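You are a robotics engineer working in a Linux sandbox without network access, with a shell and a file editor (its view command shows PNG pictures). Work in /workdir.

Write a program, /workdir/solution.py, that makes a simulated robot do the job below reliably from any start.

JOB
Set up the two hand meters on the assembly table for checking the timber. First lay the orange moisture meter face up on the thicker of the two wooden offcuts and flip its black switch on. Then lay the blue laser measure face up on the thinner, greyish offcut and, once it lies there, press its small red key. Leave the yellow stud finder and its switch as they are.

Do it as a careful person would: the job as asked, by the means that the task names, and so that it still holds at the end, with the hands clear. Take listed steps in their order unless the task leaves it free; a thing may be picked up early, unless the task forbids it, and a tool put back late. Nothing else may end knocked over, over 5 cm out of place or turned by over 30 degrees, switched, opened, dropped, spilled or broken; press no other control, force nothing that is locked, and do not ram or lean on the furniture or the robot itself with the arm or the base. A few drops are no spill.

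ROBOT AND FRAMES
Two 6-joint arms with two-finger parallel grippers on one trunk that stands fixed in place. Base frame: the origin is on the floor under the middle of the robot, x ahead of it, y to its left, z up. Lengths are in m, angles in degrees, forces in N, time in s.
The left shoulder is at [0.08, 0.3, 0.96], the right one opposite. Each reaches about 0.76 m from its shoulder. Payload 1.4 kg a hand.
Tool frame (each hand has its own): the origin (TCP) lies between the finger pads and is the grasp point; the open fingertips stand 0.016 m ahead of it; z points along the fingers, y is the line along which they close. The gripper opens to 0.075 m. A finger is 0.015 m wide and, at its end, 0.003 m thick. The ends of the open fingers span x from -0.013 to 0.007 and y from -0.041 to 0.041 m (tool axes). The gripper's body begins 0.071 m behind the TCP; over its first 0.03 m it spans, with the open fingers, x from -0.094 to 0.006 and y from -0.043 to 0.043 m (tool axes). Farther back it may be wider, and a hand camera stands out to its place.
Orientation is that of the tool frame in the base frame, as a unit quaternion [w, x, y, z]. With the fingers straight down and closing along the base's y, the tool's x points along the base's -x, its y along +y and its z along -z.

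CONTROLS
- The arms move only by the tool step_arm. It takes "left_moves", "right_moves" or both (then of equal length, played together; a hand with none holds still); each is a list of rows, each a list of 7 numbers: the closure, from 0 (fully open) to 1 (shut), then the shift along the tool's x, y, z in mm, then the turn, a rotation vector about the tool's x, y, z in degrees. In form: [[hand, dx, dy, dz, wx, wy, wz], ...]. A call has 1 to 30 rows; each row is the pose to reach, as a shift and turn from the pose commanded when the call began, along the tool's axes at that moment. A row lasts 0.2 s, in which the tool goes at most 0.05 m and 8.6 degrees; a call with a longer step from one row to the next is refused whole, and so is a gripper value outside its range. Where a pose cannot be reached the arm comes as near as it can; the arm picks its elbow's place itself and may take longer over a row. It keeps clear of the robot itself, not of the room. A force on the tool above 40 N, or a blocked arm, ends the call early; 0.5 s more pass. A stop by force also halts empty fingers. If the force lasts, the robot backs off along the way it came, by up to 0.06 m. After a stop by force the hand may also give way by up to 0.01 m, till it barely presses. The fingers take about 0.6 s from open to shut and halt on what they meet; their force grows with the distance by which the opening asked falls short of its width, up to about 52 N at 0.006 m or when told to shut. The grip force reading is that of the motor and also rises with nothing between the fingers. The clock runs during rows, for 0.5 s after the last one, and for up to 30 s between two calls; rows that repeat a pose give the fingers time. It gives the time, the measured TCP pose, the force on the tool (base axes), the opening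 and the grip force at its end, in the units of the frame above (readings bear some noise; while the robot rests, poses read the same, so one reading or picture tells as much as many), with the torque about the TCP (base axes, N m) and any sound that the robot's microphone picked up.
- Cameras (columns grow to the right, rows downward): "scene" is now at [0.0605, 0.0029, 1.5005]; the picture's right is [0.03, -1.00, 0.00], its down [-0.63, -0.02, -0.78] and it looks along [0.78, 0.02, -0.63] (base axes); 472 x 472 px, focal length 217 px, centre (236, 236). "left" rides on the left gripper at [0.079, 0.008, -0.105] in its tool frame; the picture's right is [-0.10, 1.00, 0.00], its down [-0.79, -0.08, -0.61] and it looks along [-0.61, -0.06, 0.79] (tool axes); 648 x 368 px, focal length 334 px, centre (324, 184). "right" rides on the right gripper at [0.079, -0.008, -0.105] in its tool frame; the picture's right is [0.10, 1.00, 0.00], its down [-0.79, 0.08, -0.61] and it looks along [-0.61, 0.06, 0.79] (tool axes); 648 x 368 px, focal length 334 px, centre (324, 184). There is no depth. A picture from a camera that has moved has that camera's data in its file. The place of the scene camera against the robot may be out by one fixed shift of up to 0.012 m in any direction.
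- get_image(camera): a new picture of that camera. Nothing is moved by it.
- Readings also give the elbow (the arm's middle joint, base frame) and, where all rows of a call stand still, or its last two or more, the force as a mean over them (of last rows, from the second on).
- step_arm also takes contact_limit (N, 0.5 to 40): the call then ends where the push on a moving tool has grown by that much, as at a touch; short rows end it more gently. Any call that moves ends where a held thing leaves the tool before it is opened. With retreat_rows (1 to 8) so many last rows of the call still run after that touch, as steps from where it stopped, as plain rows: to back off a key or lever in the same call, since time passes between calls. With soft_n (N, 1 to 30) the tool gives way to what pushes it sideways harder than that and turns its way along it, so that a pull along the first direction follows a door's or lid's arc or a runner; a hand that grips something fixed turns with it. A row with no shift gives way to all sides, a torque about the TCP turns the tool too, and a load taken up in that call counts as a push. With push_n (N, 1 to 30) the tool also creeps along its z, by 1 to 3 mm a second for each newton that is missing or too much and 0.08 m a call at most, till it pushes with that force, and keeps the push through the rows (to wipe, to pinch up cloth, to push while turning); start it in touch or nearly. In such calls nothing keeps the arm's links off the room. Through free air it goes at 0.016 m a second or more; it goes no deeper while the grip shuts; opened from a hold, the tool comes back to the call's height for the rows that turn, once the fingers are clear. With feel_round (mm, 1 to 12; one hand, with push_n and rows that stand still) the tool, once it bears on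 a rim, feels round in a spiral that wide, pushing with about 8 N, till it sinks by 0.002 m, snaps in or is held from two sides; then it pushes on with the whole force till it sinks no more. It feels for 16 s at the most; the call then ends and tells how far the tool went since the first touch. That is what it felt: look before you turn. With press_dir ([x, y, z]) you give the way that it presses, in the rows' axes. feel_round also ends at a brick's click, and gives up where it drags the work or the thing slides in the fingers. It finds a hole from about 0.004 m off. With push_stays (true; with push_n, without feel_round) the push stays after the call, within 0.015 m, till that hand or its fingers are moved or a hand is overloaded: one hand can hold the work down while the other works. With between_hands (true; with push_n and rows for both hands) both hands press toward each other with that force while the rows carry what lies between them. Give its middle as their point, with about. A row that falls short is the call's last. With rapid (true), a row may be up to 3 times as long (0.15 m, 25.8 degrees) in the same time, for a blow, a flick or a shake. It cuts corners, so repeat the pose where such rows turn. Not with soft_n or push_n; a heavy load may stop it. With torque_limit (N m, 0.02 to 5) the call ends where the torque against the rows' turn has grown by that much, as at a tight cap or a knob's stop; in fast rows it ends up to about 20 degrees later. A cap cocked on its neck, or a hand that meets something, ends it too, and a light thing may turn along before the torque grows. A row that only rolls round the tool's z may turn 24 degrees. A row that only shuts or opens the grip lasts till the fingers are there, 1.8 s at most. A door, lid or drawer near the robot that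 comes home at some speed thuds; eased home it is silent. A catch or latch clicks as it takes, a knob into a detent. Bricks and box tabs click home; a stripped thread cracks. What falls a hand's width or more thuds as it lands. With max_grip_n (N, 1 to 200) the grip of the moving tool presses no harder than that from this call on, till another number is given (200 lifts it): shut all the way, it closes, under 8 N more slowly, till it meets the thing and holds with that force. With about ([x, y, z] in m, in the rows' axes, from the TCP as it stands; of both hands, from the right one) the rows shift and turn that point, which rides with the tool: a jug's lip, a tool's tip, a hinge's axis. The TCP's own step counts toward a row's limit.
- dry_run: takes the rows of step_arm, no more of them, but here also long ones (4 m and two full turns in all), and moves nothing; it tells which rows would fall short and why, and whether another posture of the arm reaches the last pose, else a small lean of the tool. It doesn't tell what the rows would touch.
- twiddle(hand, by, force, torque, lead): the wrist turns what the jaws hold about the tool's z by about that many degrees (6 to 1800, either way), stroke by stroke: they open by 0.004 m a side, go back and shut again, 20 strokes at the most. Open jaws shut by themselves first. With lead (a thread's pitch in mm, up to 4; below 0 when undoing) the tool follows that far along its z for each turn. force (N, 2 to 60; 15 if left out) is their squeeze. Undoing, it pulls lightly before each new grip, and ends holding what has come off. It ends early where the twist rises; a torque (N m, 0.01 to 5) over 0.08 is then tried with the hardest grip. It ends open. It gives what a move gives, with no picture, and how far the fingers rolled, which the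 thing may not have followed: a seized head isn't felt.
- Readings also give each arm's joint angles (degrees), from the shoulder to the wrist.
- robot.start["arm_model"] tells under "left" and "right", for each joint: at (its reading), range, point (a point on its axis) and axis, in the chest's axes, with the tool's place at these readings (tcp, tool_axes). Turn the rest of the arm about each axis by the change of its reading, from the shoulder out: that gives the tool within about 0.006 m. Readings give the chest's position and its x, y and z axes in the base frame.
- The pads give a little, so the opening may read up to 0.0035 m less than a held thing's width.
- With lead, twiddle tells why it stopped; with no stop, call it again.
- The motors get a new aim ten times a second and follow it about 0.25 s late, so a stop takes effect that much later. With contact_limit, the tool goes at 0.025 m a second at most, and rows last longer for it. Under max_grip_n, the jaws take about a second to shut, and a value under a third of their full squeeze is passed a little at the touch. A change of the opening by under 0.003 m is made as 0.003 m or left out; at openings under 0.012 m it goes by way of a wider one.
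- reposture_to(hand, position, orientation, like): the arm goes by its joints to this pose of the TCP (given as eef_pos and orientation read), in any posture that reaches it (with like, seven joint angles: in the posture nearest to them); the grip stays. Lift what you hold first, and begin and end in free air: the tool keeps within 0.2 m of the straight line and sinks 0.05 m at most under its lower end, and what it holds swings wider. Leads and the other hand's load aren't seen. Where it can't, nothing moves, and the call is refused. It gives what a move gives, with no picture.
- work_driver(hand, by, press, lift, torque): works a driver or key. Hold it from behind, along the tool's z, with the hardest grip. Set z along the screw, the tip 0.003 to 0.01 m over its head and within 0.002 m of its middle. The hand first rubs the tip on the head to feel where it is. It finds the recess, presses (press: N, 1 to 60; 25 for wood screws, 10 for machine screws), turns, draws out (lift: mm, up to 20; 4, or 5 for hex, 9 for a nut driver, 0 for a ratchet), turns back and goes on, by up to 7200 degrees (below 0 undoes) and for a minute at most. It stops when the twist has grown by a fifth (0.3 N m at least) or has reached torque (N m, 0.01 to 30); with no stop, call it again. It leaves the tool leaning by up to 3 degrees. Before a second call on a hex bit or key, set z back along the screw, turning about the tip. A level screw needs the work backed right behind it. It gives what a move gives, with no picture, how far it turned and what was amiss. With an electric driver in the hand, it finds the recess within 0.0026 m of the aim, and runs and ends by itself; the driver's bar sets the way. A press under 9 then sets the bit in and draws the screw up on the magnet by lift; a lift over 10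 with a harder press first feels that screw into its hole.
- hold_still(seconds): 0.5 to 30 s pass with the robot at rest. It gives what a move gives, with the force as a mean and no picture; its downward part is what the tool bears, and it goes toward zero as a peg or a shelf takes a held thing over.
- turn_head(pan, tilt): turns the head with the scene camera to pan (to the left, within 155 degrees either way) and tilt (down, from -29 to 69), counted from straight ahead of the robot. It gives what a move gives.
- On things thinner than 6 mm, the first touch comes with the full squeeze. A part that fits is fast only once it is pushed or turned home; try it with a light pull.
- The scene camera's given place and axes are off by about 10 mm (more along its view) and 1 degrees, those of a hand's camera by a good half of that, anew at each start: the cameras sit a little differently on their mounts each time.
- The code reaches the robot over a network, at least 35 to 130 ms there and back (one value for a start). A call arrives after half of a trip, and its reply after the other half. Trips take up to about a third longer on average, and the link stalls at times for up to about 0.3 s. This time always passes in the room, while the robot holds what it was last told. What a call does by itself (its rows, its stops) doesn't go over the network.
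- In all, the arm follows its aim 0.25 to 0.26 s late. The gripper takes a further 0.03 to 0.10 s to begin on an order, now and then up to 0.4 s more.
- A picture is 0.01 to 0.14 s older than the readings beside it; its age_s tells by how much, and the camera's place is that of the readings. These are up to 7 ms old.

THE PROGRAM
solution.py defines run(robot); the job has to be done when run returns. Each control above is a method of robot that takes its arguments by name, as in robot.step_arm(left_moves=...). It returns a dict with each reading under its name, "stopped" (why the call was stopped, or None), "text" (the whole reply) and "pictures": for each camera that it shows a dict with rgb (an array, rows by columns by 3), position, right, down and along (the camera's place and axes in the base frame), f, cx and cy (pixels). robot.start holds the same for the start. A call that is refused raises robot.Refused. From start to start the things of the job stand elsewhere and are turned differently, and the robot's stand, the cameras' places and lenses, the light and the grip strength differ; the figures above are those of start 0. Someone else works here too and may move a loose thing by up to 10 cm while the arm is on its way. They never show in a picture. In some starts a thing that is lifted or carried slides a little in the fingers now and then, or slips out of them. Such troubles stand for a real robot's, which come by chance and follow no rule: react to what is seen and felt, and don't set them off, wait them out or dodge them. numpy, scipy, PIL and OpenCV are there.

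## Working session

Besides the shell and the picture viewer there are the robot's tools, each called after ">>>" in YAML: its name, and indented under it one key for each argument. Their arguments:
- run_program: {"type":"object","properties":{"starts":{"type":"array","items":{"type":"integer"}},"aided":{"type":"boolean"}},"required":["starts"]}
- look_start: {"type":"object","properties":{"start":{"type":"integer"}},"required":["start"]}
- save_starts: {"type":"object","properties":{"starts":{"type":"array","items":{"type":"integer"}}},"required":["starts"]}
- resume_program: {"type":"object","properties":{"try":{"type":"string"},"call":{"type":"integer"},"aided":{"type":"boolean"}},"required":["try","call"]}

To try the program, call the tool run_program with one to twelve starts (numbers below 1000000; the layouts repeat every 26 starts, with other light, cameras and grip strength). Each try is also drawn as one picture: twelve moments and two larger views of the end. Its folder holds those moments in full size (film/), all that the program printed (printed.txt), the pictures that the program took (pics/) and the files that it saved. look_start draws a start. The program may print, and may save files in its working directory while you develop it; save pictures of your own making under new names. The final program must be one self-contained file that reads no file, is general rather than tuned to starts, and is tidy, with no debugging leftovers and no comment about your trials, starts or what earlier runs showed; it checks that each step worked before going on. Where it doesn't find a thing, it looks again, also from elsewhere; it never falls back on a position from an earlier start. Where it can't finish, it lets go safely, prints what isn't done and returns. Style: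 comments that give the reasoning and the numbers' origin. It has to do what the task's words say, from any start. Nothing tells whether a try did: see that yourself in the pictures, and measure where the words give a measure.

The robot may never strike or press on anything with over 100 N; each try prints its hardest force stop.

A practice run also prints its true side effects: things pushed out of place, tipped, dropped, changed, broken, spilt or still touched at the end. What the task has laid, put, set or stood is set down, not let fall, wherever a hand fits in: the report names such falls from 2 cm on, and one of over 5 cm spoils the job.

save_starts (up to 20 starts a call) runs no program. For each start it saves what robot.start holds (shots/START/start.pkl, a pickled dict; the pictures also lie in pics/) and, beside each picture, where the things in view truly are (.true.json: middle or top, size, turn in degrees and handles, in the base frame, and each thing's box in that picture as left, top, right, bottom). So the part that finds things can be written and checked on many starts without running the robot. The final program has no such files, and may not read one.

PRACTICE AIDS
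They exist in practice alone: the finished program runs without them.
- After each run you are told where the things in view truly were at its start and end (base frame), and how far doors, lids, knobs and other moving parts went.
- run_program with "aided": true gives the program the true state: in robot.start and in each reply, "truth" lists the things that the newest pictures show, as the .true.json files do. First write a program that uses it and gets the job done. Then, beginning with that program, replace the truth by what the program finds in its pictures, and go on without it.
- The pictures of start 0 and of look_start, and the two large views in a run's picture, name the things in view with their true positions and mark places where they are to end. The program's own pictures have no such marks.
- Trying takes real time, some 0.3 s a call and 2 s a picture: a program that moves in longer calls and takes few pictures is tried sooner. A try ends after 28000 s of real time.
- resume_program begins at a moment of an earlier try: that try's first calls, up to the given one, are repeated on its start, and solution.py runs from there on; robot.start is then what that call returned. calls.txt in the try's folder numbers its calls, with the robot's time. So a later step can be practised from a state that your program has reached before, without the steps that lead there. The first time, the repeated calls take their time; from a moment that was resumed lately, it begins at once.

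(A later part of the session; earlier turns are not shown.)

View /workdir/m0.png

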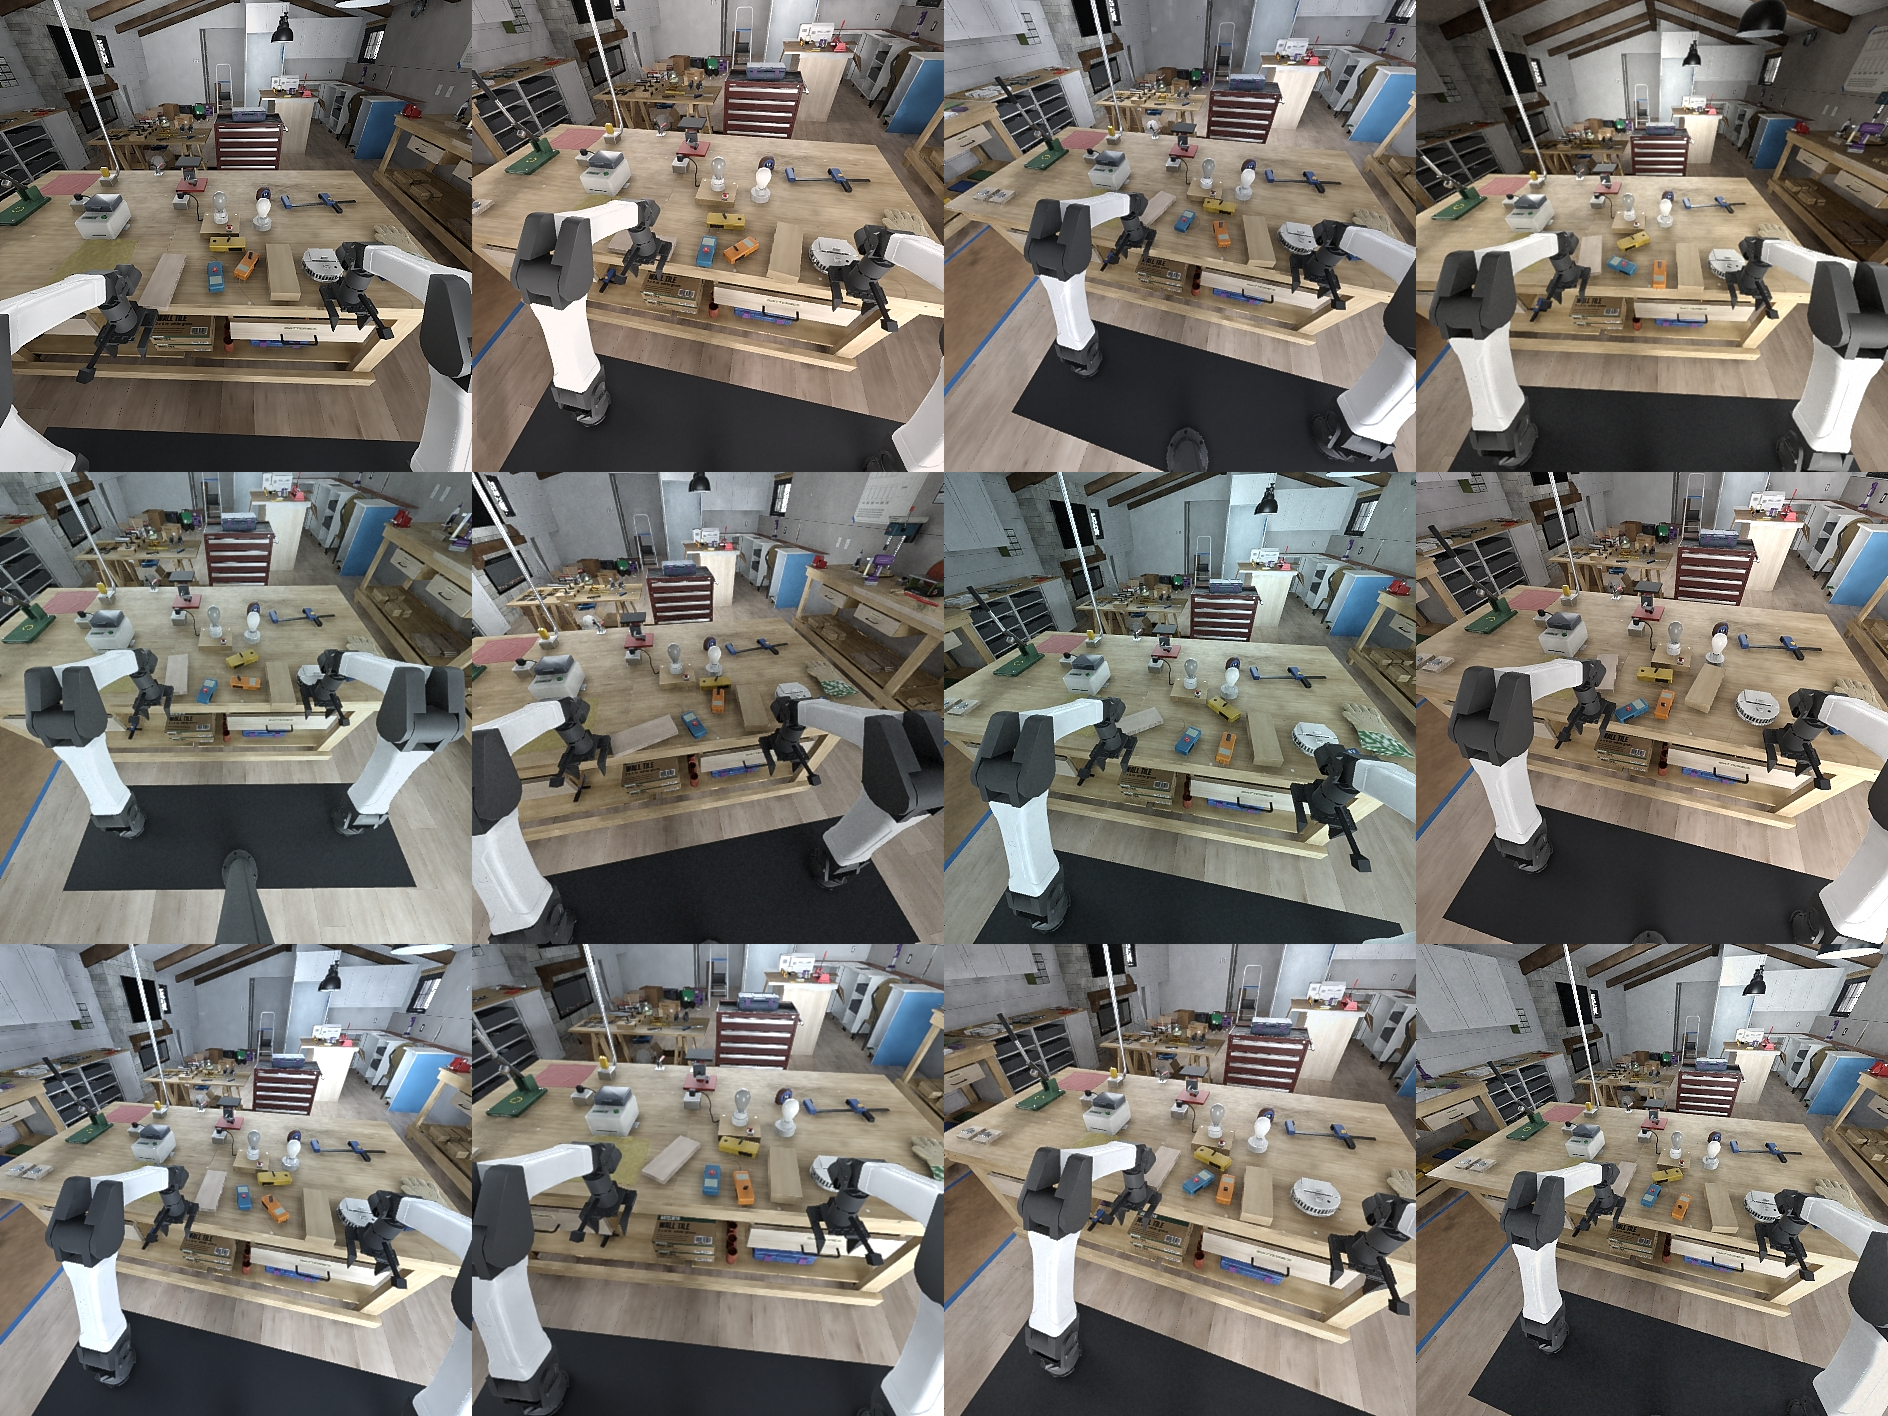

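```bash
cd /workdir; python3 - <<'E'
import json,pickle,glob,numpy as np
for i in range(40):
    t={}
    for c in ['scene','left','right']:
        for x in json.load(open(f'shots/{i}/pics/000_{c}.true.json'))['things']:
            t[x['name']]=x
    for n in t:
        if 'switch' in n or 'key' in n:
            b=t[n.replace(' switch','')]
            print(i,t[n],b['centre'],b['yaw'])
    if 'batteries drawer' in t: print(i,'drawer',t['batteries drawer']['handles'])
E
python3 - <<'E'
from PIL import Image
im=Image.open('/workdir/shots/9/pics/000_scene.png').crop((130,150,400,320)).resize((1620,1020),Image.LANCZOS)
im.save('/workdir/z.png')
E
```

```text
0 drawer [[0.423, -0.2, 0.705]]
1 drawer [[0.423, -0.15, 0.705]]
2 drawer [[0.423, -0.2, 0.705]]
3 drawer [[0.423, -0.15, 0.705]]
4 drawer [[0.423, -0.2, 0.705]]
5 drawer [[0.423, -0.3, 0.705]]
6 {'name': 'moisture meter switch', 'centre': [0.55, -0.072, 0.939], 'handles': [[0.553, -0.073, 0.946]], 'moves': 'turns', 'axis': [-0.21, -0.98, 0.0], 'pivot': [0.545, -0.071, 0.928], 'now': -0.0, 'shut_open': [0.0, 50.0]} [0.518, -0.066, 0.914] 78.0
6 drawer [[0.423, -0.2, 0.705]]
7 drawer [[0.423, -0.2, 0.705]]
8 drawer [[0.423, -0.2, 0.705]]
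9 drawer [[0.473, -0.35, 0.705]]
10 drawer [[0.473, -0.15, 0.705]]
11 drawer [[0.423, -0.2, 0.705]]
12 drawer [[0.473, -0.25, 0.705]]
13 {'name': 'moisture meter switch', 'centre': [0.536, 0.077, 0.939], 'handles': [[0.539, 0.075, 0.946]], 'moves': 'turns', 'axis': [-0.6, -0.8, 0.0], 'pivot': [0.532, 0.08, 0.928], 'now': -0.0, 'shut_open': [0.0, 50.0]} [0.51, 0.096, 0.914] 53.0
13 drawer [[0.423, -0.2, 0.705]]
14 drawer [[0.473, -0.2, 0.705]]
15 {'name': 'moisture meter switch', 'centre': [0.67, 0.048, 0.939], 'handles': [[0.673, 0.049, 0.946]], 'moves': 'turns', 'axis': [0.3, -0.95, 0.0], 'pivot': [0.665, 0.046, 0.928], 'now': -0.0, 'shut_open': [0.0, 50.0]} [0.639, 0.038, 0.914] 108.0
15 drawer [[0.473, -0.2, 0.705]]
16 drawer [[0.423, -0.2, 0.705]]
17 {'name': 'moisture meter switch', 'centre': [0.491, -0.006, 0.939], 'handles': [[0.491, -0.009, 0.946]], 'moves': 'turns', 'axis': [-1.0, -0.01, 0.0], 'pivot': [0.491, -0.001, 0.928], 'now': -0.0, 'shut_open': [0.0, 50.0]} [0.491, 0.026, 0.914] 0.0
17 {'name': 'stud finder switch', 'centre': [0.655, 0.04, 0.941], 'handles': [[0.656, 0.037, 0.948]], 'moves': 'turns', 'axis': [-0.85, -0.52, 0.0], 'pivot': [0.652, 0.044, 0.93], 'now': -0.0, 'shut_open': [0.0, 50.0]} [0.652, 0.044, 0.915] 31.0
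17 drawer [[0.423, -0.25, 0.705]]
18 drawer [[0.423, -0.2, 0.705]]
19 drawer [[0.423, -0.25, 0.705]]
20 drawer [[0.423, -0.15, 0.705]]
21 drawer [[0.423, -0.25, 0.705]]
22 drawer [[0.423, -0.2, 0.705]]
23 drawer [[0.423, -0.25, 0.705]]
24 drawer [[0.423, -0.15, 0.705]]
25 drawer [[0.423, -0.25, 0.705]]
26 drawer [[0.423, -0.2, 0.705]]
27 drawer [[0.423, -0.15, 0.705]]
28 drawer [[0.423, -0.2, 0.705]]
29 drawer [[0.423, -0.15, 0.705]]
30 drawer [[0.423, -0.2, 0.705]]
31 {'name': 'moisture meter switch', 'centre': [0.658, -0.161, 0.939], 'handles': [[0.662, -0.162, 0.946]], 'moves': 'turns', 'axis': [-0.24, -0.97, 0.0], 'pivot': [0.653, -0.16, 0.928], 'now': -0.0, 'shut_open': [0.0, 50.0]} [0.627, -0.153, 0.914] 76.0
31 drawer [[0.423, -0.3, 0.705]]
32 {'name': 'moisture meter switch', 'centre': [0.55, -0.072, 0.939], 'handles': [[0.553, -0.073, 0.946]], 'moves': 'turns', 'axis': [-0.21, -0.98, 0.0], 'pivot': [0.545, -0.071, 0.928], 'now': -0.0, 'shut_open': [0.0, 50.0]} [0.518, -0.066, 0.914] 78.0
32 drawer [[0.423, -0.2, 0.705]]
33 drawer [[0.423, -0.2, 0.705]]
34 drawer [[0.423, -0.2, 0.705]]
35 drawer [[0.473, -0.35, 0.705]]
36 drawer [[0.473, -0.15, 0.705]]
37 drawer [[0.423, -0.2, 0.705]]
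38 drawer [[0.473, -0.25, 0.705]]
39 drawer [[0.423, -0.2, 0.705]]
```

View /workdir/z.png

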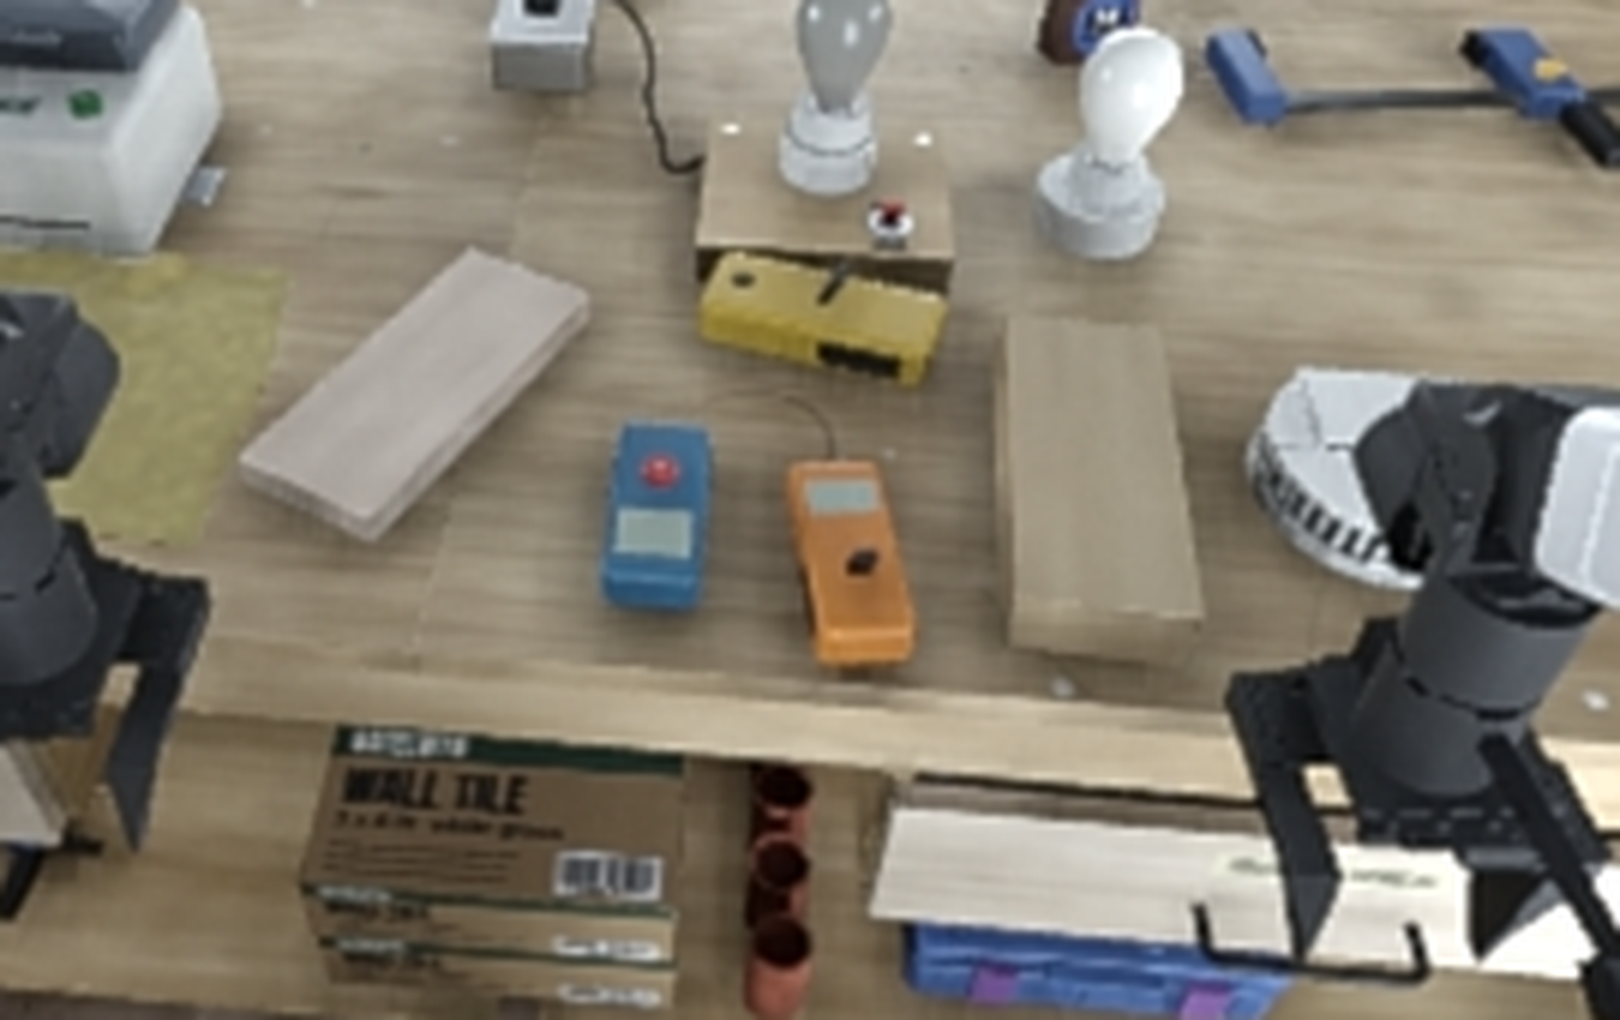

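```bash
mkdir -p /workdir/dev; cd /workdir/dev; cat > k0.py <<'E'
import pickle,numpy as np
from scipy.spatial.transform import Rotation as Rot
np.set_printoptions(precision=4,suppress=True)
def fk(m,q):
    R=np.eye(3);t=np.zeros(3);pts=[];axs=[]
    for i in range(7):
        a=np.array(m['axis'][i]);p=np.array(m['point'][i])
        pts.append(R@p+t);axs.append(R@a)
        if not a.any(): continue
        r=Rot.from_rotvec(a/np.linalg.norm(a)*np.radians(q[i]-m['at'][i])).as_matrix()
        t=t+R@(p-r@p);R=R@r
    return R@np.array(m['tcp'])+t,R@np.array(m['tool_axes']).T,np.array(pts),np.array(axs)
for i in [0,1,5]:
    s=pickle.load(open(f'../shots/{i}/start.pkl','rb'))
    for h in ['left','right']:
        m=s['arm_model'][h]
        p,R,pts,axs=fk(m,[0,0,0,90,90,90,0])
        print(h,p,R.ravel());print(np.c_[pts,axs])
E
python3 k0.py
```

```text
left [0.281  0.3    0.0836] [-1.     -0.0002 -0.0001 -0.0001  1.      0.      0.     -0.     -1.    ]
[[ 0.06    0.3    -0.0409  0.      0.     -1.    ]
 [ 0.08    0.3     0.     -0.      1.      0.    ]
 [ 0.08    0.3     0.      0.      0.      0.    ]
 [ 0.08    0.3     0.264  -0.      1.     -0.    ]
 [ 0.325   0.3     0.324  -0.      1.      0.    ]
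 [ 0.3645  0.3     0.25    1.      0.     -0.    ]
 [ 0.325   0.3     0.2147  0.0001 -0.      1.    ]]
right [ 0.281  -0.3     0.0837] [-1.      0.0001 -0.0001  0.      1.      0.0001  0.0002  0.0001 -1.    ]
[[ 0.06   -0.3    -0.0409  0.      0.      1.    ]
 [ 0.08   -0.2999  0.      0.0001  1.      0.    ]
 [ 0.08   -0.2999  0.      0.      0.      0.    ]
 [ 0.08   -0.3     0.264   0.0001  1.     -0.    ]
 [ 0.325  -0.3     0.324   0.0001  1.     -0.    ]
 [ 0.3645 -0.3001  0.2499 -1.      0.0001  0.0001]
 [ 0.325  -0.3     0.2147 -0.0001  0.0001 -1.    ]]
left [0.2809 0.3    0.0837] [-1.      0.0001 -0.0001  0.0001  1.      0.0001  0.0002  0.     -1.    ]
[[ 0.06    0.3    -0.0409  0.      0.     -1.    ]
 [ 0.08    0.3     0.      0.      1.      0.    ]
 [ 0.08    0.3     0.      0.      0.      0.    ]
 [ 0.08    0.3     0.264   0.      1.     -0.    ]
 [ 0.325   0.3     0.324   0.      1.     -0.    ]
 [ 0.3645  0.3     0.25    1.     -0.     -0.0001]
 [ 0.325   0.3     0.2147  0.0001 -0.0001  1.    ]]
right [ 0.281  -0.3     0.0837] [-1.      0.0001  0.      0.0001  1.     -0.      0.      0.     -1.    ]
[[ 0.06   -0.3    -0.0409  0.      0.      1.    ]
 [ 0.08   -0.3    -0.      0.0001  1.      0.    ]
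 [ 0.08   -0.3    -0.      0.      0.      0.    ]
 [ 0.08   -0.3     0.264   0.0001  1.     -0.    ]
 [ 0.325  -0.3     0.324   0.0001  1.     -0.    ]
 [ 0.3645 -0.3     0.25   -1.      0.0001 -0.0001]
 [ 0.325  -0.3001  0.2147  0.     -0.     -1.    ]]
left [0.281  0.3    0.0838] [-1.     -0.0001  0.0001 -0.      1.      0.0001 -0.0001  0.0001 -1.    ]
[[ 0.06    0.3    -0.0409  0.      0.     -1.    ]
 [ 0.08    0.3     0.      0.0001  1.      0.    ]
 [ 0.08    0.3     0.      0.      0.      0.    ]
 [ 0.08    0.2999  0.264   0.0001  1.      0.    ]
 [ 0.325   0.3     0.3241  0.0001  1.      0.    ]
 [ 0.3645  0.3     0.2501  1.     -0.0001  0.    ]
 [ 0.325   0.3     0.2148 -0.0001 -0.0001  1.    ]]
right [ 0.2811 -0.3001  0.0837] [-1.      0.      0.      0.0001  1.     -0.     -0.0001  0.     -1.    ]
[[ 0.06   -0.3    -0.0409  0.      0.      1.    ]
 [ 0.08   -0.3     0.      0.0001  1.      0.    ]
 [ 0.08   -0.3     0.      0.      0.      0.    ]
 [ 0.08   -0.2999  0.264   0.0001  1.     -0.    ]
 [ 0.325  -0.3     0.324   0.0001  1.      0.    ]
 [ 0.3645 -0.3     0.25   -1.      0.0001 -0.0001]
 [ 0.325  -0.3     0.2147  0.     -0.     -1.    ]]
```

```bash
cd /workdir/dev; cat > kin.py <<'E'
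import numpy as np
from scipy.spatial.transform import Rotation as Rot
np.set_printoptions(precision=4,suppress=True,linewidth=160)
SIDE={'left':1,'right':-1}
L1=0.264;L2=np.hypot(0.245,0.06);A2=np.degrees(np.arctan2(0.06,0.245))
def ik(hand,p,R):
    """returns joint angles (az,q2,q3,q4,q5,q6) in a hand-neutral convention, stretch"""
    C=p-0.1663*R[:,2]-0.044*R[:,0]
    d=C-np.array([0.06,0.3*SIDE[hand],0.96])
    az=np.arctan2(d[1],d[0]);r=np.hypot(d[0],d[1])-0.02
    Rz=Rot.from_euler('z',az).as_matrix();M=Rz.T@R
    z=M[:,2]
    side=np.arcsin(np.clip(z[1],-1,1))
    out=np.arctan2(z[0],-z[2])   # outward pitch of wrist link
    W=np.array([r-0.074*np.sin(out),d[2]+0.074*np.cos(out)])
    D=np.linalg.norm(W)
    x0=np.array([-np.cos(out),0,-np.sin(out)]);y0=np.cross(z,x0)
    roll=np.arctan2(M[:,0]@y0,M[:,0]@x0)
    c=np.clip((L1**2+D**2-L2**2)/(2*L1*D),-1,1)
    q2=np.degrees(np.arctan2(W[0],W[1])-np.arccos(c))
    ce=np.clip((D**2-L1**2-L2**2)/(2*L1*L2),-1,1)
    q3=np.degrees(np.arccos(ce))+A2
    q4=180-np.degrees(out)-q2-q3
    return np.array([np.degrees(az),q2,q3,q4,np.degrees(side),np.degrees(roll)]),D
def tool(heading,tilt,roll=0):
    R0=np.diag([-1.,1,-1])
    return Rot.from_euler('z',heading,degrees=True).as_matrix()@Rot.from_euler('y',-tilt,degrees=True).as_matrix()@R0@Rot.from_euler('z',roll,degrees=True).as_matrix()
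E
cat > k1.py <<'E'
from kin import *
import json
print(ik('left',np.array([0.3067,0.3001,0.8849]),tool(0,0)))
def best(hand,c,axis,z,off=0):
    res=[]
    for hd in [axis,axis+180]:
        hd=(hd+180)%360-180
        for tilt in sorted(range(-70,75,2),key=abs):
            R=tool(hd,tilt)
            u=np.array([np.cos(np.radians(hd)),np.sin(np.radians(hd)),0])
            p=np.array([c[0],c[1],z])-off*u*np.sign(tilt)
            q,D=ik(hand,p,R)
            if D<0.508 and abs(q[5])<115 and abs(q[4])<85 and abs(q[3])<86:
                res.append((abs(tilt),f'{hd:4.0f}/{tilt:3d}'));break
    return ' '.join(r[1] for r in sorted(res)).ljust(17)
for i in range(26):
    t={x['name']:x for x in json.load(open(f'../shots/{i}/pics/000_scene.true.json'))['things']}
    o=f'{i:2d} '
    for n,z,a in [('moisture meter',.915,90),('stud offcut',.953,0),('laser measure',.915,90),('floor plank offcut',.935,0)]:
        x=t[n];o+=f"| {n[:5]} L {best('left',x['centre'],x['yaw']+a,z)} R {best('right',x['centre'],x['yaw']+a,z)}"
    print(o)
E
python3 k1.py
```

```text
(array([  0.0197,   8.1648, 117.9966,  53.8385,   0.    ,   0.0197]), np.float64(0.3171270081718136))
 0 | moist L  -28/ 40          R  -28/ 62         | stud  L    0/ 68          R    0/ 30         | laser L    9/ 24          R    9/ 48         | floor L   -4/ 12          R                  
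 1 | moist L  -43/ 28          R                  | stud  L   -8/ 58          R   -8/ 26         | laser L    0/ 10          R    0/ 54         | floor L   89/  0  -91/  0 R                  
 2 | moist L   18/ 46          R   18/ 32         | stud  L                   R    8/ 24         | laser L  -12/ 28          R                  | floor L  -20/ 40          R                  
 3 | moist L   -1/ 24          R   -1/ 22         | stud  L   -2/ 60          R   -2/ 24         | laser L                   R   65/ 52         | floor L   13/ 26          R                  
 4 | moist L   81/-52  -99/ 64 R   81/ 34         | stud  L    0/ 72          R    0/ 16         | laser L  -17/  8          R  163/-56  -17/ 68| floor L    7/ 26          R                  
 5 | moist L                   R  -14/ 36         | stud  L                   R   -8/ 22         | laser L -158/-32   22/ 50 R   22/ 22         | floor L  -72/ 10          R                  
 6 | moist L  -12/ 36          R  -12/ 20         | stud  L                   R    2/ 28         | laser L  -21/ 22          R  159/-46  -21/ 62| floor L  -53/ 30          R                  
 7 | moist L   -3/ 26          R   -3/ 54         | stud  L  -15/ 68          R  -15/ 64         | laser L  -43/  2          R                  | floor L   13/ 42          R                  
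 8 | moist L                   R   39/ 30         | stud  L                   R    0/ 22         | laser L   16/ 34          R   16/ 54         | floor L    2/ 30          R                  
 9 | moist L    9/ 56          R    9/ 30         | stud  L                   R   -3/ 38         | laser L    0/ 38          R    0/ 50         | floor L  -25/ 48          R                  
10 | moist L    0/ 42          R    0/ 56         | stud  L    3/ 62          R    3/ 44         | laser L  -30/ 32          R                  | floor L   -4/ 36          R                  
11 | moist L  -12/ 28          R  -12/ 42         | stud  L   10/ 72          R   10/ 28         | laser L  -10/ 20          R                  | floor L   -1/ 34          R                  
12 | moist L   -3/ 56          R   -3/ 22         | stud  L                   R    3/ 38         | laser L                   R   38/ 46         | floor L  -33/ 30          R                  
13 | moist L  -37/ 14          R                  | stud  L    7/ 52          R    7/ 30         | laser L   88/  0  -92/  0 R   88/ 66         | floor L    5/ 38          R                  
14 | moist L    0/ 42          R    0/ 56         | stud  L                   R    0/ 56         | laser L -140/-12   40/ 28 R   40/ 52         | floor L   21/ 38          R                  
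15 | moist L   18/ 56          R   18/ 54         | stud  L    0/ 68          R    0/ 44         | laser L    2/ 18          R                  | floor L   -6/ 44          R                  
16 | moist L    0/ 28          R    0/ 50         | stud  L   -3/ 66          R   -3/ 58         | laser L   15/ 20          R   15/ 58         | floor L   11/ 20          R                  
17 | moist L   90/-12  -90/ 22 R   90/ 32         | stud  L   -3/ 64          R   -3/ 28         | laser L    8/  8          R    8/ 50         | floor L   30/ 20          R                  
18 | moist L    3/ 20          R    3/ 42         | stud  L    0/ 52          R    0/ 38         | laser L  -30/ 14          R                  | floor L  -16/ 12          R                  
19 | moist L    0/ 32          R    0/ 46         | stud  L   -4/ 52          R   -4/ 38         | laser L   32/ 12          R   32/ 46         | floor L   -4/ 34          R                  
20 | moist L  -21/ 24          R  -21/ 68         | stud  L                   R   16/ 42         | laser L    6/  4          R    6/ 72         | floor L    5/ 24          R                  
21 | moist L  -48/ 32          R                  | stud  L                   R   -1/ 18         | laser L   20/ 18          R   20/ 38         | floor L    0/ 36          R                  
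22 | moist L -145/-56   35/ 66 R   35/ 42         | stud  L    0/ 62          R    0/ 32         | laser L   10/  8          R   10/ 48         | floor L   37/ 54          R                  
23 | moist L  -45/ 32          R                  | stud  L   -3/ 54          R   -3/ 22         | laser L   26/ 26          R   26/ 64         | floor L   10/ 22          R                  
24 | moist L    7/ 38          R    7/ 40         | stud  L    0/ 58          R    0/ 34         | laser L -134/-32   46/ 50 R   46/ 64         | floor L   -7/ 26          R                  
25 | moist L  -10/ 36          R  -10/ 34         | stud  L                   R    2/ 32         | laser L  -32/ 14          R                  | floor L    3/ 18          R                  
```

```bash
cd /workdir; cat > dev/base0.py <<'E'
import numpy as np, cv2, pickle, os, time
from scipy.spatial.transform import Rotation as Rot, Slerp
np.set_printoptions(precision=4,suppress=True,linewidth=160)
def tool(heading,tilt,roll=0):
    R0=np.diag([-1.,1,-1])
    return Rot.from_euler('z',heading,degrees=True).as_matrix()@Rot.from_euler('y',-tilt,degrees=True).as_matrix()@R0@Rot.from_euler('z',roll,degrees=True).as_matrix()
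def pose(r,h):
    q=r[h+'_orientation']
    return np.array(r[h+'_eef_pos'],float),Rot.from_quat([q[1],q[2],q[3],q[0]]).as_matrix()
class Bot:
    def __init__(s,robot):
        s.r=robot;s.last=robot.start;s.cmd={h:pose(robot.start,h) for h in ('left','right')};s.g={'left':0,'right':0};s.log=[]
    def go(s,h,p,R,g=None,v=0.03,w=7,hold=0,**kw):
        p=np.array(p,float);p0,R0=s.cmd[h]
        if g is not None:s.g[h]=g
        d=R0.T@(p-p0);rv=Rot.from_matrix(R0.T@R).as_rotvec(degrees=True)
        n=int(max(1,np.ceil(np.linalg.norm(d)/v),np.ceil(np.linalg.norm(rv)/w)))
        rows=[[s.g[h],*(d*1000*k/n),*(rv*k/n)] for k in list(range(1,n+1))+[n]*hold]
        r=s.r.step_arm(**{h+'_moves':[[float(x) for x in a] for a in rows]},**kw);s.last=r
        s.cmd[h]=(p,R);m,Rm=pose(r,h)
        print(h,'cmd',p,'err mm',(m-p)*1000,'deg',Rot.from_matrix(Rm@R.T).as_rotvec(degrees=True).round(2),'F',r[h+'_ft_force'],'gap',r[h+'_finger_gap'],r['stopped'],list(r.get('pictures',{})))
        return r
    def pic(s,c,name):
        r=s.r.get_image(camera=c)
        s.log.append((name,c,r,dict(s.last)))
        pickle.dump(s.log,open('log.pkl','wb'))
        return r
E
cat dev/base0.py > solution.py; cat >> solution.py <<'E'
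def run(robot):
    print(os.getcwd(),os.listdir('.'),[a for a in dir(robot) if a[0]!='_'])
    b=Bot(robot)
    for h,sg in (('left',1),('right',-1)):
        p,R=b.cmd[h]
        r=b.go(h,[0.33,0.3*sg,1.0],tool(0,0))
        print(r['text']);print(r.keys())
        b.go(h,[0.24,0.47*sg,1.0],tool(45*sg,0))
    r=robot.turn_head(pan=3,tilt=48);print(r['text'])
    r=b.pic('scene','clear');print(r['text']);print(r.keys())
    b.go('right',[0.38,-0.2,1.05],tool(20,15))
    b.go('right',[0.47,-0.08,1.05],tool(25,30))
    b.pic('right','a');b.pic('scene','b')
    b.go('left',[0.38,0.25,1.05],tool(-30,15))
    b.go('left',[0.38,0.12,1.10],tool(-80,45))
    b.pic('left','c')
    b.go('right',[0.47,-0.08,1.05],tool(25,30),g=1,hold=3)
    b.pic('left','d');b.pic('right','e')
    b.go('left',[0.36,0.3,1.05],tool(0,15))
    b.go('left',[0.47,0.11,1.02],tool(0,25))
    b.pic('left','f')
    b.go('right',[0.54,-0.02,1.0],tool(25,45),g=0)
    b.pic('right','g')
    b.pic('scene','h')
E
```

```text
(no output)
```

>>> run_program:
  starts: [0]
  aided: true

```text
start 0: the program ran to its end; ended at 28 s after 22 calls; force stops 0; side effects: none; picture: runs/004_start0/film.png
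truly, at the start (base frame, m): moisture meter middle [0.597, -0.01, 0.914], turned 62.0 degrees; stud offcut middle [0.58, -0.127, 0.919], turned 0.0 degrees; laser measure middle [0.551, 0.094, 0.914], turned 99.0 degrees; floor plank offcut middle [0.538, 0.264, 0.91], turned 176.0 degrees; stud finder middle [0.71, 0.063, 0.915], turned 0.0 degrees; smoke detector test button middle [0.578, -0.277, 0.94], slid to -0.0 (shut 0.0, open 0.004); smoke detector middle [0.61, -0.277, 0.918], turned -90.0 degrees; smoke detector battery cover middle [0.634, -0.277, 0.939], turned to -0.0 degrees (shut 0.0, open 110.0); wire nut middle [0.536, -0.287, 0.687], turned -73.0 degrees; wire nut middle [0.537, -0.325, 0.687], turned -104.0 degrees; wire nut middle [0.534, -0.251, 0.687], turned -81.0 degrees; wire nut middle [0.534, -0.219, 0.687], turned -90.0 degrees; dry cell middle [0.557, -0.166, 0.681], turned -89.0 degrees; batteries drawer middle [0.654, -0.2, 0.7], slid to 0.0 (shut 0.0, open 0.34); dry cell middle [0.558, -0.023, 0.681], turned -86.0 degrees; dust cloth middle [0.624, 0.549, 0.902], its own corners [[0.494, 0.666, 0.901], [0.505, 0.427, 0.902], [0.747, 0.437, 0.901], [0.735, 0.672, 0.901]], 100% lying open
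truly, at the end (base frame, m): moisture meter middle [0.569, 0.003, 0.914], turned 62.0 degrees; stud offcut middle [0.58, -0.127, 0.919], turned 0.0 degrees; moisture meter switch middle [0.598, -0.012, 0.939], turned to -0.0 degrees (shut 0.0, open 50.0); laser measure middle [0.551, 0.094, 0.914], turned 99.0 degrees; floor plank offcut middle [0.538, 0.264, 0.91], turned 176.0 degrees; laser measure m button middle [0.563, 0.096, 0.932], slid to -0.0 (shut 0.0, open 0.004); stud finder middle [0.71, 0.063, 0.915], turned 0.0 degrees; stud finder switch middle [0.71, 0.058, 0.941], turned to -0.0 degrees (shut 0.0, open 50.0); bulb test board switch middle [0.785, 0.06, 0.941], turned to -0.0 degrees (shut 0.0, open 50.0); smoke detector middle [0.61, -0.277, 0.918], turned -90.0 degrees; smoke detector battery cover middle [0.634, -0.277, 0.939], turned to -0.0 degrees (shut 0.0, open 110.0); new bulb middle [0.85, -0.08, 0.983], turned -90.0 degrees; spare lamp holder middle [0.85, -0.08, 0.925], turned -90.0 degrees; blackened bulb middle [0.85, 0.1, 1.013], turned -90.0 degrees; batteries drawer middle [0.654, -0.2, 0.7], slid to 0.0 (shut 0.0, open 0.34)
truly, parts that move: smoke detector test button slides from 0 (shut) to 4 (open) mm: -0 at the start, -0 to -0 on the way, -0 at the end; smoke detector battery cover turns from 0 (shut) to 110 (open) degrees: -0 at the start, -0 to -0 on the way, -0 at the end; batteries drawer slides from 0 (shut) to 340 (open) mm: 0 at the start, 0 to 0 on the way, 0 at the end; moisture meter switch turns from 0 (shut) to 50 (open) degrees: -0 at the start, -0 to -0 on the way, -0 at the end; laser measure m button slides from 0 (shut) to 4 (open) mm: -0 at the start, -0 to -0 on the way, -0 at the end; stud finder switch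 turns from 0 (shut) to 50 (open) degrees: -0 at the start, -0 to -0 on the way, -0 at the end; bulb test board switch turns from 0 (shut) to 50 (open) degrees: -0 at the start, -0 to -0 on the way, -0 at the end
0.2999, 1.2201]
right joints allow a turn about the tool's z of: [120.0, -120.0]
chest position: [-0.0001, 0.0001, 0.96]
chest axes: [[1.0, 0.0, 0.0], [0.0, 1.0, 0.0], [0.0, 0.0, 1.0]]
head pan, tilt: [1.6, 39.1]
dict_keys(['stopped', 'text', 't', 'left_eef_pos', 'left_orientation', 'left_ft_force', 'left_ft_torque', 'left_finger_gap', 'left_gripper_force', 'left_joint angles', 'left_elbow', 'right_eef_pos', 'right_orientation', 'right_ft_force', 'right_ft_torque', 'right_finger_gap', 'right_gripper_force', 'right_joint angles', 'right_elbow', "right joints allow a turn about the tool's z of", 'chest position', 'chest axes', 'head pan, tilt', 'truth', 'pictures'])
right cmd [ 0.24 -0.47  1.  ] err mm [-1.6  1.5  0. ] deg [-0.11  0.04  0.33] F [-2.7, 2.8, -2.7] gap 0.075 None []
t: 8.3
left_eef_pos: [0.2383, 0.47, 0.9987]
left_orientation: [-0.002, -0.383, 0.924, 0.001]
left_ft_force: [-1.4, -2.8, -0.9]
left_ft_torque: [0.02, -0.01, 0.0]
left_finger_gap: 0.075
left_gripper_force: 0.0
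left_joint angles: [-43.7, 4.2, 0.0, 96.0, 80.0, 90.2, 1.3]
left_elbow: [0.0889, 0.327, 1.2229]
right_eef_pos: [0.2384, -0.4688, 1.0]
right_orientation: [0.0, 0.38, 0.925, -0.001]
right_ft_force: [-2.6, 2.1, -1.4]
right_ft_torque: [-0.03, 0.0, 0.0]
right_finger_gap: 0.075
right_gripper_force: 0.2
right_joint angles: [-43.6, 3.8, 0.0, 96.1, 80.0, 90.1, 1.1]
right_elbow: [0.0868, -0.3259, 1.2229]
chest position: [-0.0001, 0.0001, 0.96]
chest axes: [[1.0, 0.0, 0.0], [0.0, 1.0, 0.0], [0.0, 0.0, 1.0]]
head pan, tilt: [3.0, 48.0]
taken
dict_keys(['stopped', 'text', 'taken', 'truth', 'pictures'])
right cmd [ 0.38 -0.2   1.05] err mm [-1.8 -0.4  1.3] deg [ 0.36 -0.23 -0.32] F [-0.3, 0.3, -0.6] gap 0.075 None []
right cmd [ 0.47 -0.08  1.05] err mm [-2.6 -1.7  2.5] deg [ 0.31  0.26 -0.02] F [-0.7, -1.5, -0.8] gap 0.075 None []
left cmd [0.38 0.25 1.05] err mm [0.4 1.  0.4] deg [ 0.14 -0.01  0.57] F [-5.4, 1.0, -4.6] gap 0.075 None []
left cmd [0.38 0.12 1.1 ] err mm [-1.6  3.4 -0.2] deg [0.06 0.1  0.42] F [-5.5, -1.1, -5.3] gap 0.075 None []
right cmd [ 0.47 -0.08  1.05] err mm [-1.1 -0.8  2.7] deg [ 0.36 -0.07  0.07] F [-4.1, -2.2, -2.7] gap 0.0 None []
left cmd [0.36 0.3  1.05] err mm [-0.1 -2.3 -1.6] deg [-0.24 -0.06 -0.84] F [-2.8, 0.0, -2.5] gap 0.075 None []
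left cmd [0.47 0.11 1.02] err mm [-1.5 -0.7  2.5] deg [-0.26 -0.07 -0.41] F [-8.7, 5.3, -5.3] gap 0.075 None []
right cmd [ 0.54 -0.02  1.  ] err mm [-1.6 -3.3  6.7] deg [ 0.03 -0.45  0.23] F [0.8, 1.8, 1.7] gap 0.075 None []
```

```bash
cd /workdir; ls -R runs/004_start0; head -c 5000 runs/004_start0/printed.txt; cat runs/004_start0/calls.txt
```

```text
runs/004_start0:
calls.txt
film
film.png
log.pkl
pics
printed.txt
solution.py

runs/004_start0/film:
00_0s.png
01_5s.png
02_5s.png
03_8s.png
04_13s.png
05_13s.png
06_19s.png
07_19s.png
08_24s.png
09_28s.png
10_28s.png
11_28s.png

runs/004_start0/pics:
000_left.json
000_left.png
000_right.json
000_right.png
000_scene.json
000_scene.png
007_scene.json
007_scene.png
010_right.json
010_right.png
011_scene.json
011_scene.png
015_left.json
015_left.png
017_left.json
017_left.png
018_right.json
018_right.png
022_left.json
022_left.png
024_right.json
024_right.png
025_scene.json
025_scene.png
/workdir/runs/004_start0 ['.link', 'solution.py', 'printed.txt', 'pics'] ['Refused', 'start']
left cmd [0.33 0.3  1.  ] err mm [-1.2 -0.2 -1.3] deg [ 0.11 -0.11 -0.34] F [-7.6, -0.5, -4.2] gap 0.075 None []
t: 1.4
left_eef_pos: [0.3288, 0.2998, 0.9987]
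left_orientation: [0.001, 0.003, 1.0, 0.001]
left_ft_force: [-7.6, -0.5, -4.2]
left_ft_torque: [0.01, -0.1, -0.07]
left_finger_gap: 0.075
left_gripper_force: 0.1
left_joint angles: [0.1, 8.9, 0.0, 90.7, 80.3, 90.1, -0.2]
left_elbow: [0.1211, 0.3, 1.221]
right_eef_pos: [0.399, -0.2982, 0.8843]
right_orientation: [0.004, -0.003, 1.0, 0.003]
right_ft_force: [0.4, 0.5, 0.1]
right_ft_torque: [0.01, 0.0, 0.0]
right_finger_gap: 0.075
right_gripper_force: 0.0
right_joint angles: [0.1, 26.7, 0.0, 93.3, 59.4, 89.6, -0.3]
right_elbow: [0.1989, -0.3, 1.1959]
left joints allow a turn about the tool's z of: [120.0, -120.0]
chest position: [-0.0001, 0.0001, 0.96]
chest axes: [[1.0, 0.0, 0.0], [0.0, 1.0, 0.0], [0.0, 0.0, 1.0]]
head pan, tilt: [1.6, 39.1]
dict_keys(['stopped', 'text', 't', 'left_eef_pos', 'left_orientation', 'left_ft_force', 'left_ft_torque', 'left_finger_gap', 'left_gripper_force', 'left_joint angles', 'left_elbow', 'right_eef_pos', 'right_orientation', 'right_ft_force', 'right_ft_torque', 'right_finger_gap', 'right_gripper_force', 'right_joint angles', 'right_elbow', "left joints allow a turn about the tool's z of", 'chest position', 'chest axes', 'head pan, tilt', 'truth', 'pictures'])
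left cmd [0.24 0.47 1.  ] err mm [-1.9 -0.4 -1.4] deg [-0.03  0.36  0.03] F [-4.0, -4.1, -2.9] gap 0.075 None []
right cmd [ 0.33 -0.3   1.  ] err mm [-0.8  0.7 -4.7] deg [0.23 0.8  0.  ] F [-0.8, -0.6, -3.1] gap 0.075 None []
t: 5.1
left_eef_pos: [0.2382, 0.4699, 0.9986]
left_orientation: [-0.002, -0.383, 0.924, 0.001]
left_ft_force: [-2.5, -2.1, -1.1]
left_ft_torque: [0.02, 0.02, 0.04]
left_finger_gap: 0.075
left_gripper_force: 0.2
left_joint angles: [-43.7, 4.2, 0.0, 96.0, 80.0, 90.2, 1.3]
left_elbow: [0.0878, 0.3269, 1.223]
right_eef_pos: [0.3292, -0.2993, 0.9953]
right_orientation: [-0.007, 0.0, 1.0, 0.002]
right_ft_force: [-0.8, -0.6, -3.1]
right_ft_torque: [0.08, -0.03, 0.03]
right_finger_gap: 0.075
right_gripper_force: 0.1
right_joint angles: [0.0, 9.7, 0.0, 90.7, 80.4, 89.8, 0.0]
right_elbow: [0.124, -0.2999, 1.2201]
right joints allow a turn about the tool's z of: [120.0, -120.0]
chest position: [-0.0001, 0.0001, 0.96]
chest axes: [[1.0, 0.0, 0.0], [0.0, 1.0, 0.0], [0.0, 0.0, 1.0]]
head pan, tilt: [1.6, 39.1]
dict_keys(['stopped', 'text', 't', 'left_eef_pos', 'left_orientation', 'left_ft_force', 'left_ft_torque', 'left_finger_gap', 'left_gripper_force', 'left_joint angles', 'left_elbow', 'right_eef_pos', 'right_orientation', 'right_ft_force', 'right_ft_torque', 'right_finger_gap', 'right_gripper_force', 'right_joint angles', 'right_elbow', "right joints allow a turn about the tool's z of", 'chest position', 'chest axes', 'head pan, tilt', 'truth', 'pictures'])
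right cmd [ 0.24 -0.47  1.  ] err mm [-1.6  1.5  0. ] deg [-0.11  0.04  0.33] F [-2.7, 2.8, -2.7] gap 0.075 None []
t: 8.3
left_eef_pos: [0.2383, 0.47, 0.9987]
left_orientation: [-0.002, -0.383, 0.924, 0.001]
left_ft_force: [-1.4, -2.8, -0.9]
left_ft_torque: [0.02, -0.01, 0.0]
left_finger_gap: 0.075
left_gripper_force: 0.0
left_joint angles: [-43.7, 4.2, 0.0, 96.0, 80.0, 90.2, 1.3]
left_elbow: [0.0889, 0.327, 1.2229]
right_eef_pos: [0.2384, -0.4688, 1.0]
right_orientation: [0.0, 0.38, 0.925, -0.001]
right_ft_force: [-2.6, 2.1, -1.4]
right_ft_torque: [-0.03, 0.0, 0.0]
right_finger_gap: 0.075
right_gripper_force: 0.2
right_joint angles: [-43.6, 3.8, 0.0, 96.1, 80.0, 90.1, 1.1]
right_elbow: [0.0868, -0.3259, 1.2229]
chest position: [-0.0001, 0.0001, 0.96]
chest axes: [[1.0, 0.0, 0.0], [0.0, 1.0, 0.0], [0.0, 0.0, 1.0]]
head pan, tilt: [3.0, 48.0]
taken
dict_keys(['stopped', 'text', 'taken', 'truth', 'pictures'])
right cmd [ 0.38 -0.2   1.05] err mm [-1.8 -0.4  1.3] deg [ 0.36 -0.23 -0.32] F [-0.3, 0.3, -0.6] gap 0.075 None []
right cmd [ 0.47 -0.08  1.05] err mm [-2.6 -1.7  2.5] deg [ 0.31  0.26 -0.02] F [-0.7, -1.5, -0.8] gap 0.075 None []
left cmd [0.38 0.25 1.05] err mm [0.4 1.  0.4] deg [ 0.14 -0.01  0.57] F [-5.4, 1.0, -4.6] gap 0.075 None []
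left cmd [0.38 0.12 1.1 ] err mm [-1.6  3.4 -0.2] deg [0.06 0.1  0.42] F [-5.5, -1.1, -5.3] gap 0.075 None []
right cmd [ 0.47 -0.08  1.05] err mm [-1.1 -0.8  2.7] deg [ 0.36 -0.07  0.07] F [-4.1, -2.2, -2.7] gap 0.0 None []
left cmd [0.36 0.3  1.05] err mm [-0.1 -2.3 -1.6] deg [-0.24 -0.06 -0.84] F [-2.8, 0.0, -2.5] gap 0.075 None []
left cmd [0.47 0.11 1.02] err mm [-1.5 -0.7  2.5] deg [-0.26 -0.07 -0.41] F [-8.7, 5.3, -5.3] gap 0.075 None []
right cmd [ 0.54 -0.02  1.  ] err mm [-1.6 -3.3  6.7] deg [ 0.03 -0.45  0.23] F [0.8, 1.8, 1.7] gap 0.075 None []
1 1.4 s step_arm
2 3.5 s step_arm
3 5.1 s step_arm
4 7.1 s step_arm
5 8.3 s turn_head
6 8.5 s get_image
7 11.3 s step_arm
8 13.0 s step_arm
9 13.1 s get_image
10 13.2 s get_image
11 16.1 s step_arm
12 18.6 s step_arm
13 18.7 s get_image
14 20.6 s step_arm
15 20.7 s get_image
16 20.9 s get_image
17 24.1 s step_arm
18 26.4 s step_arm
19 26.5 s get_image
20 28.0 s step_arm
21 28.2 s get_image
22 28.3 s get_image
```

View /workdir/runs/004_start0/film.png

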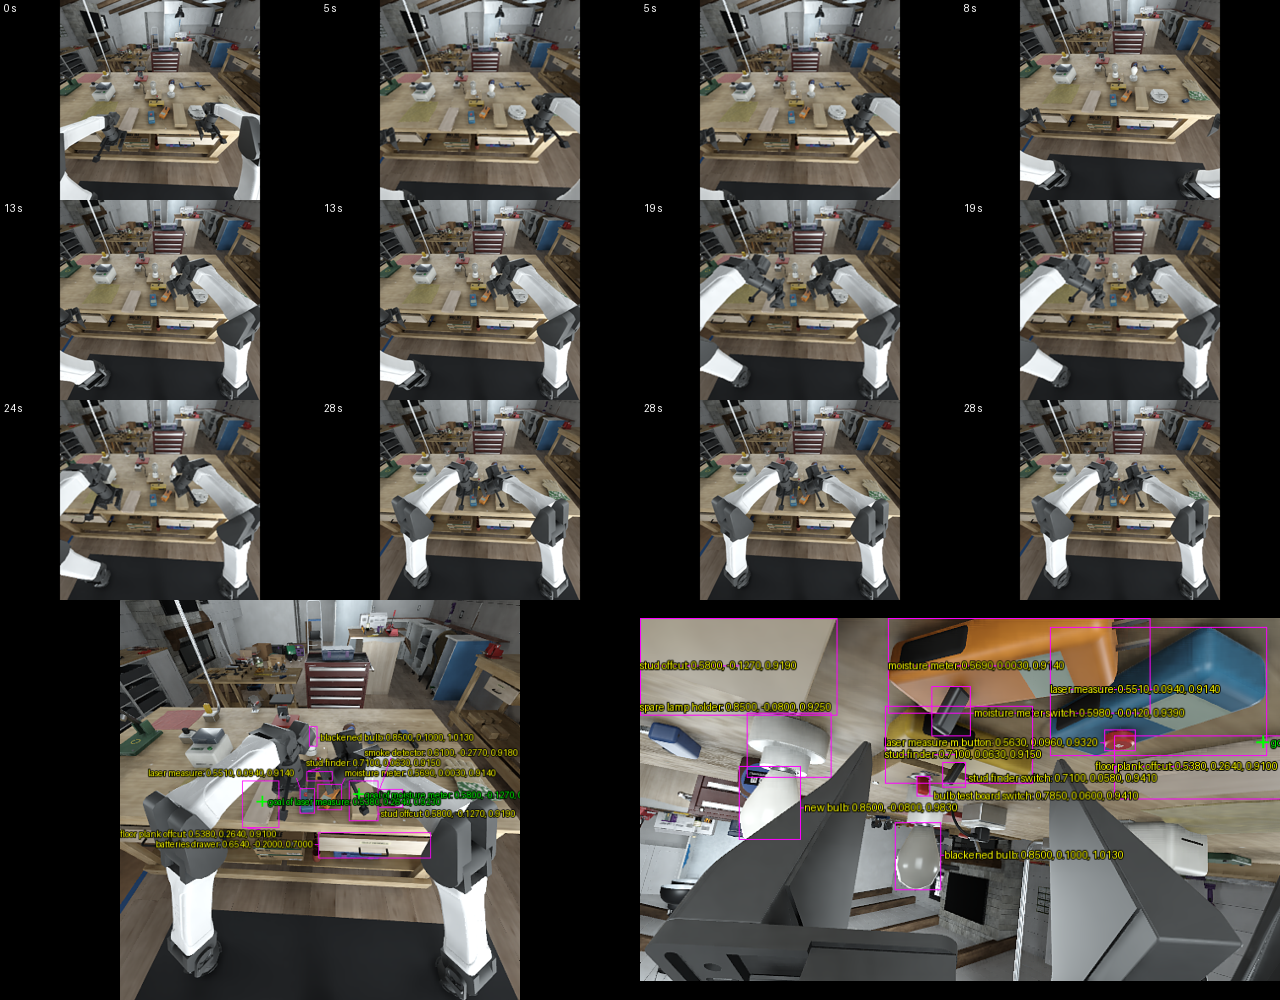

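```bash
cd /workdir; cat > dev/mont.py <<'E'
import sys
from PIL import Image, ImageDraw
def mont(files,out,cols=2,scale=1.0,rot=True):
    ims=[]
    for f in files:
        im=Image.open(f).convert('RGB')
        if rot and im.size[0]==648: im=im.rotate(180)
        im=im.resize((int(im.size[0]*scale),int(im.size[1]*scale)),Image.LANCZOS)
        ImageDraw.Draw(im).text((4,4),'/'.join(f.split('/')[-3:]),fill=(255,255,0));ims.append(im)
    w=max(i.size[0] for i in ims);h=max(i.size[1] for i in ims)
    M=Image.new('RGB',(w*cols,h*((len(ims)+cols-1)//cols)))
    for k,im in enumerate(ims): M.paste(im,((k%cols)*w,(k//cols)*h))
    M.save(out)
if __name__=='__main__':
    mont(sys.argv[3:],'/workdir/z.png',int(sys.argv[1]),float(sys.argv[2]))
E
P=runs/004_start0/pics; python3 dev/mont.py 2 1.45 $P/010_right.png $P/015_left.png $P/017_left.png $P/018_right.png $P/022_left.png $P/024_right.png
python3 - <<'E'
from PIL import Image
im=Image.open('/workdir/runs/004_start0/pics/007_scene.png').crop((100,130,400,320)).resize((1500,950),Image.LANCZOS)
im.save('/workdir/z2.png')
E
```

```text
(no output)
```

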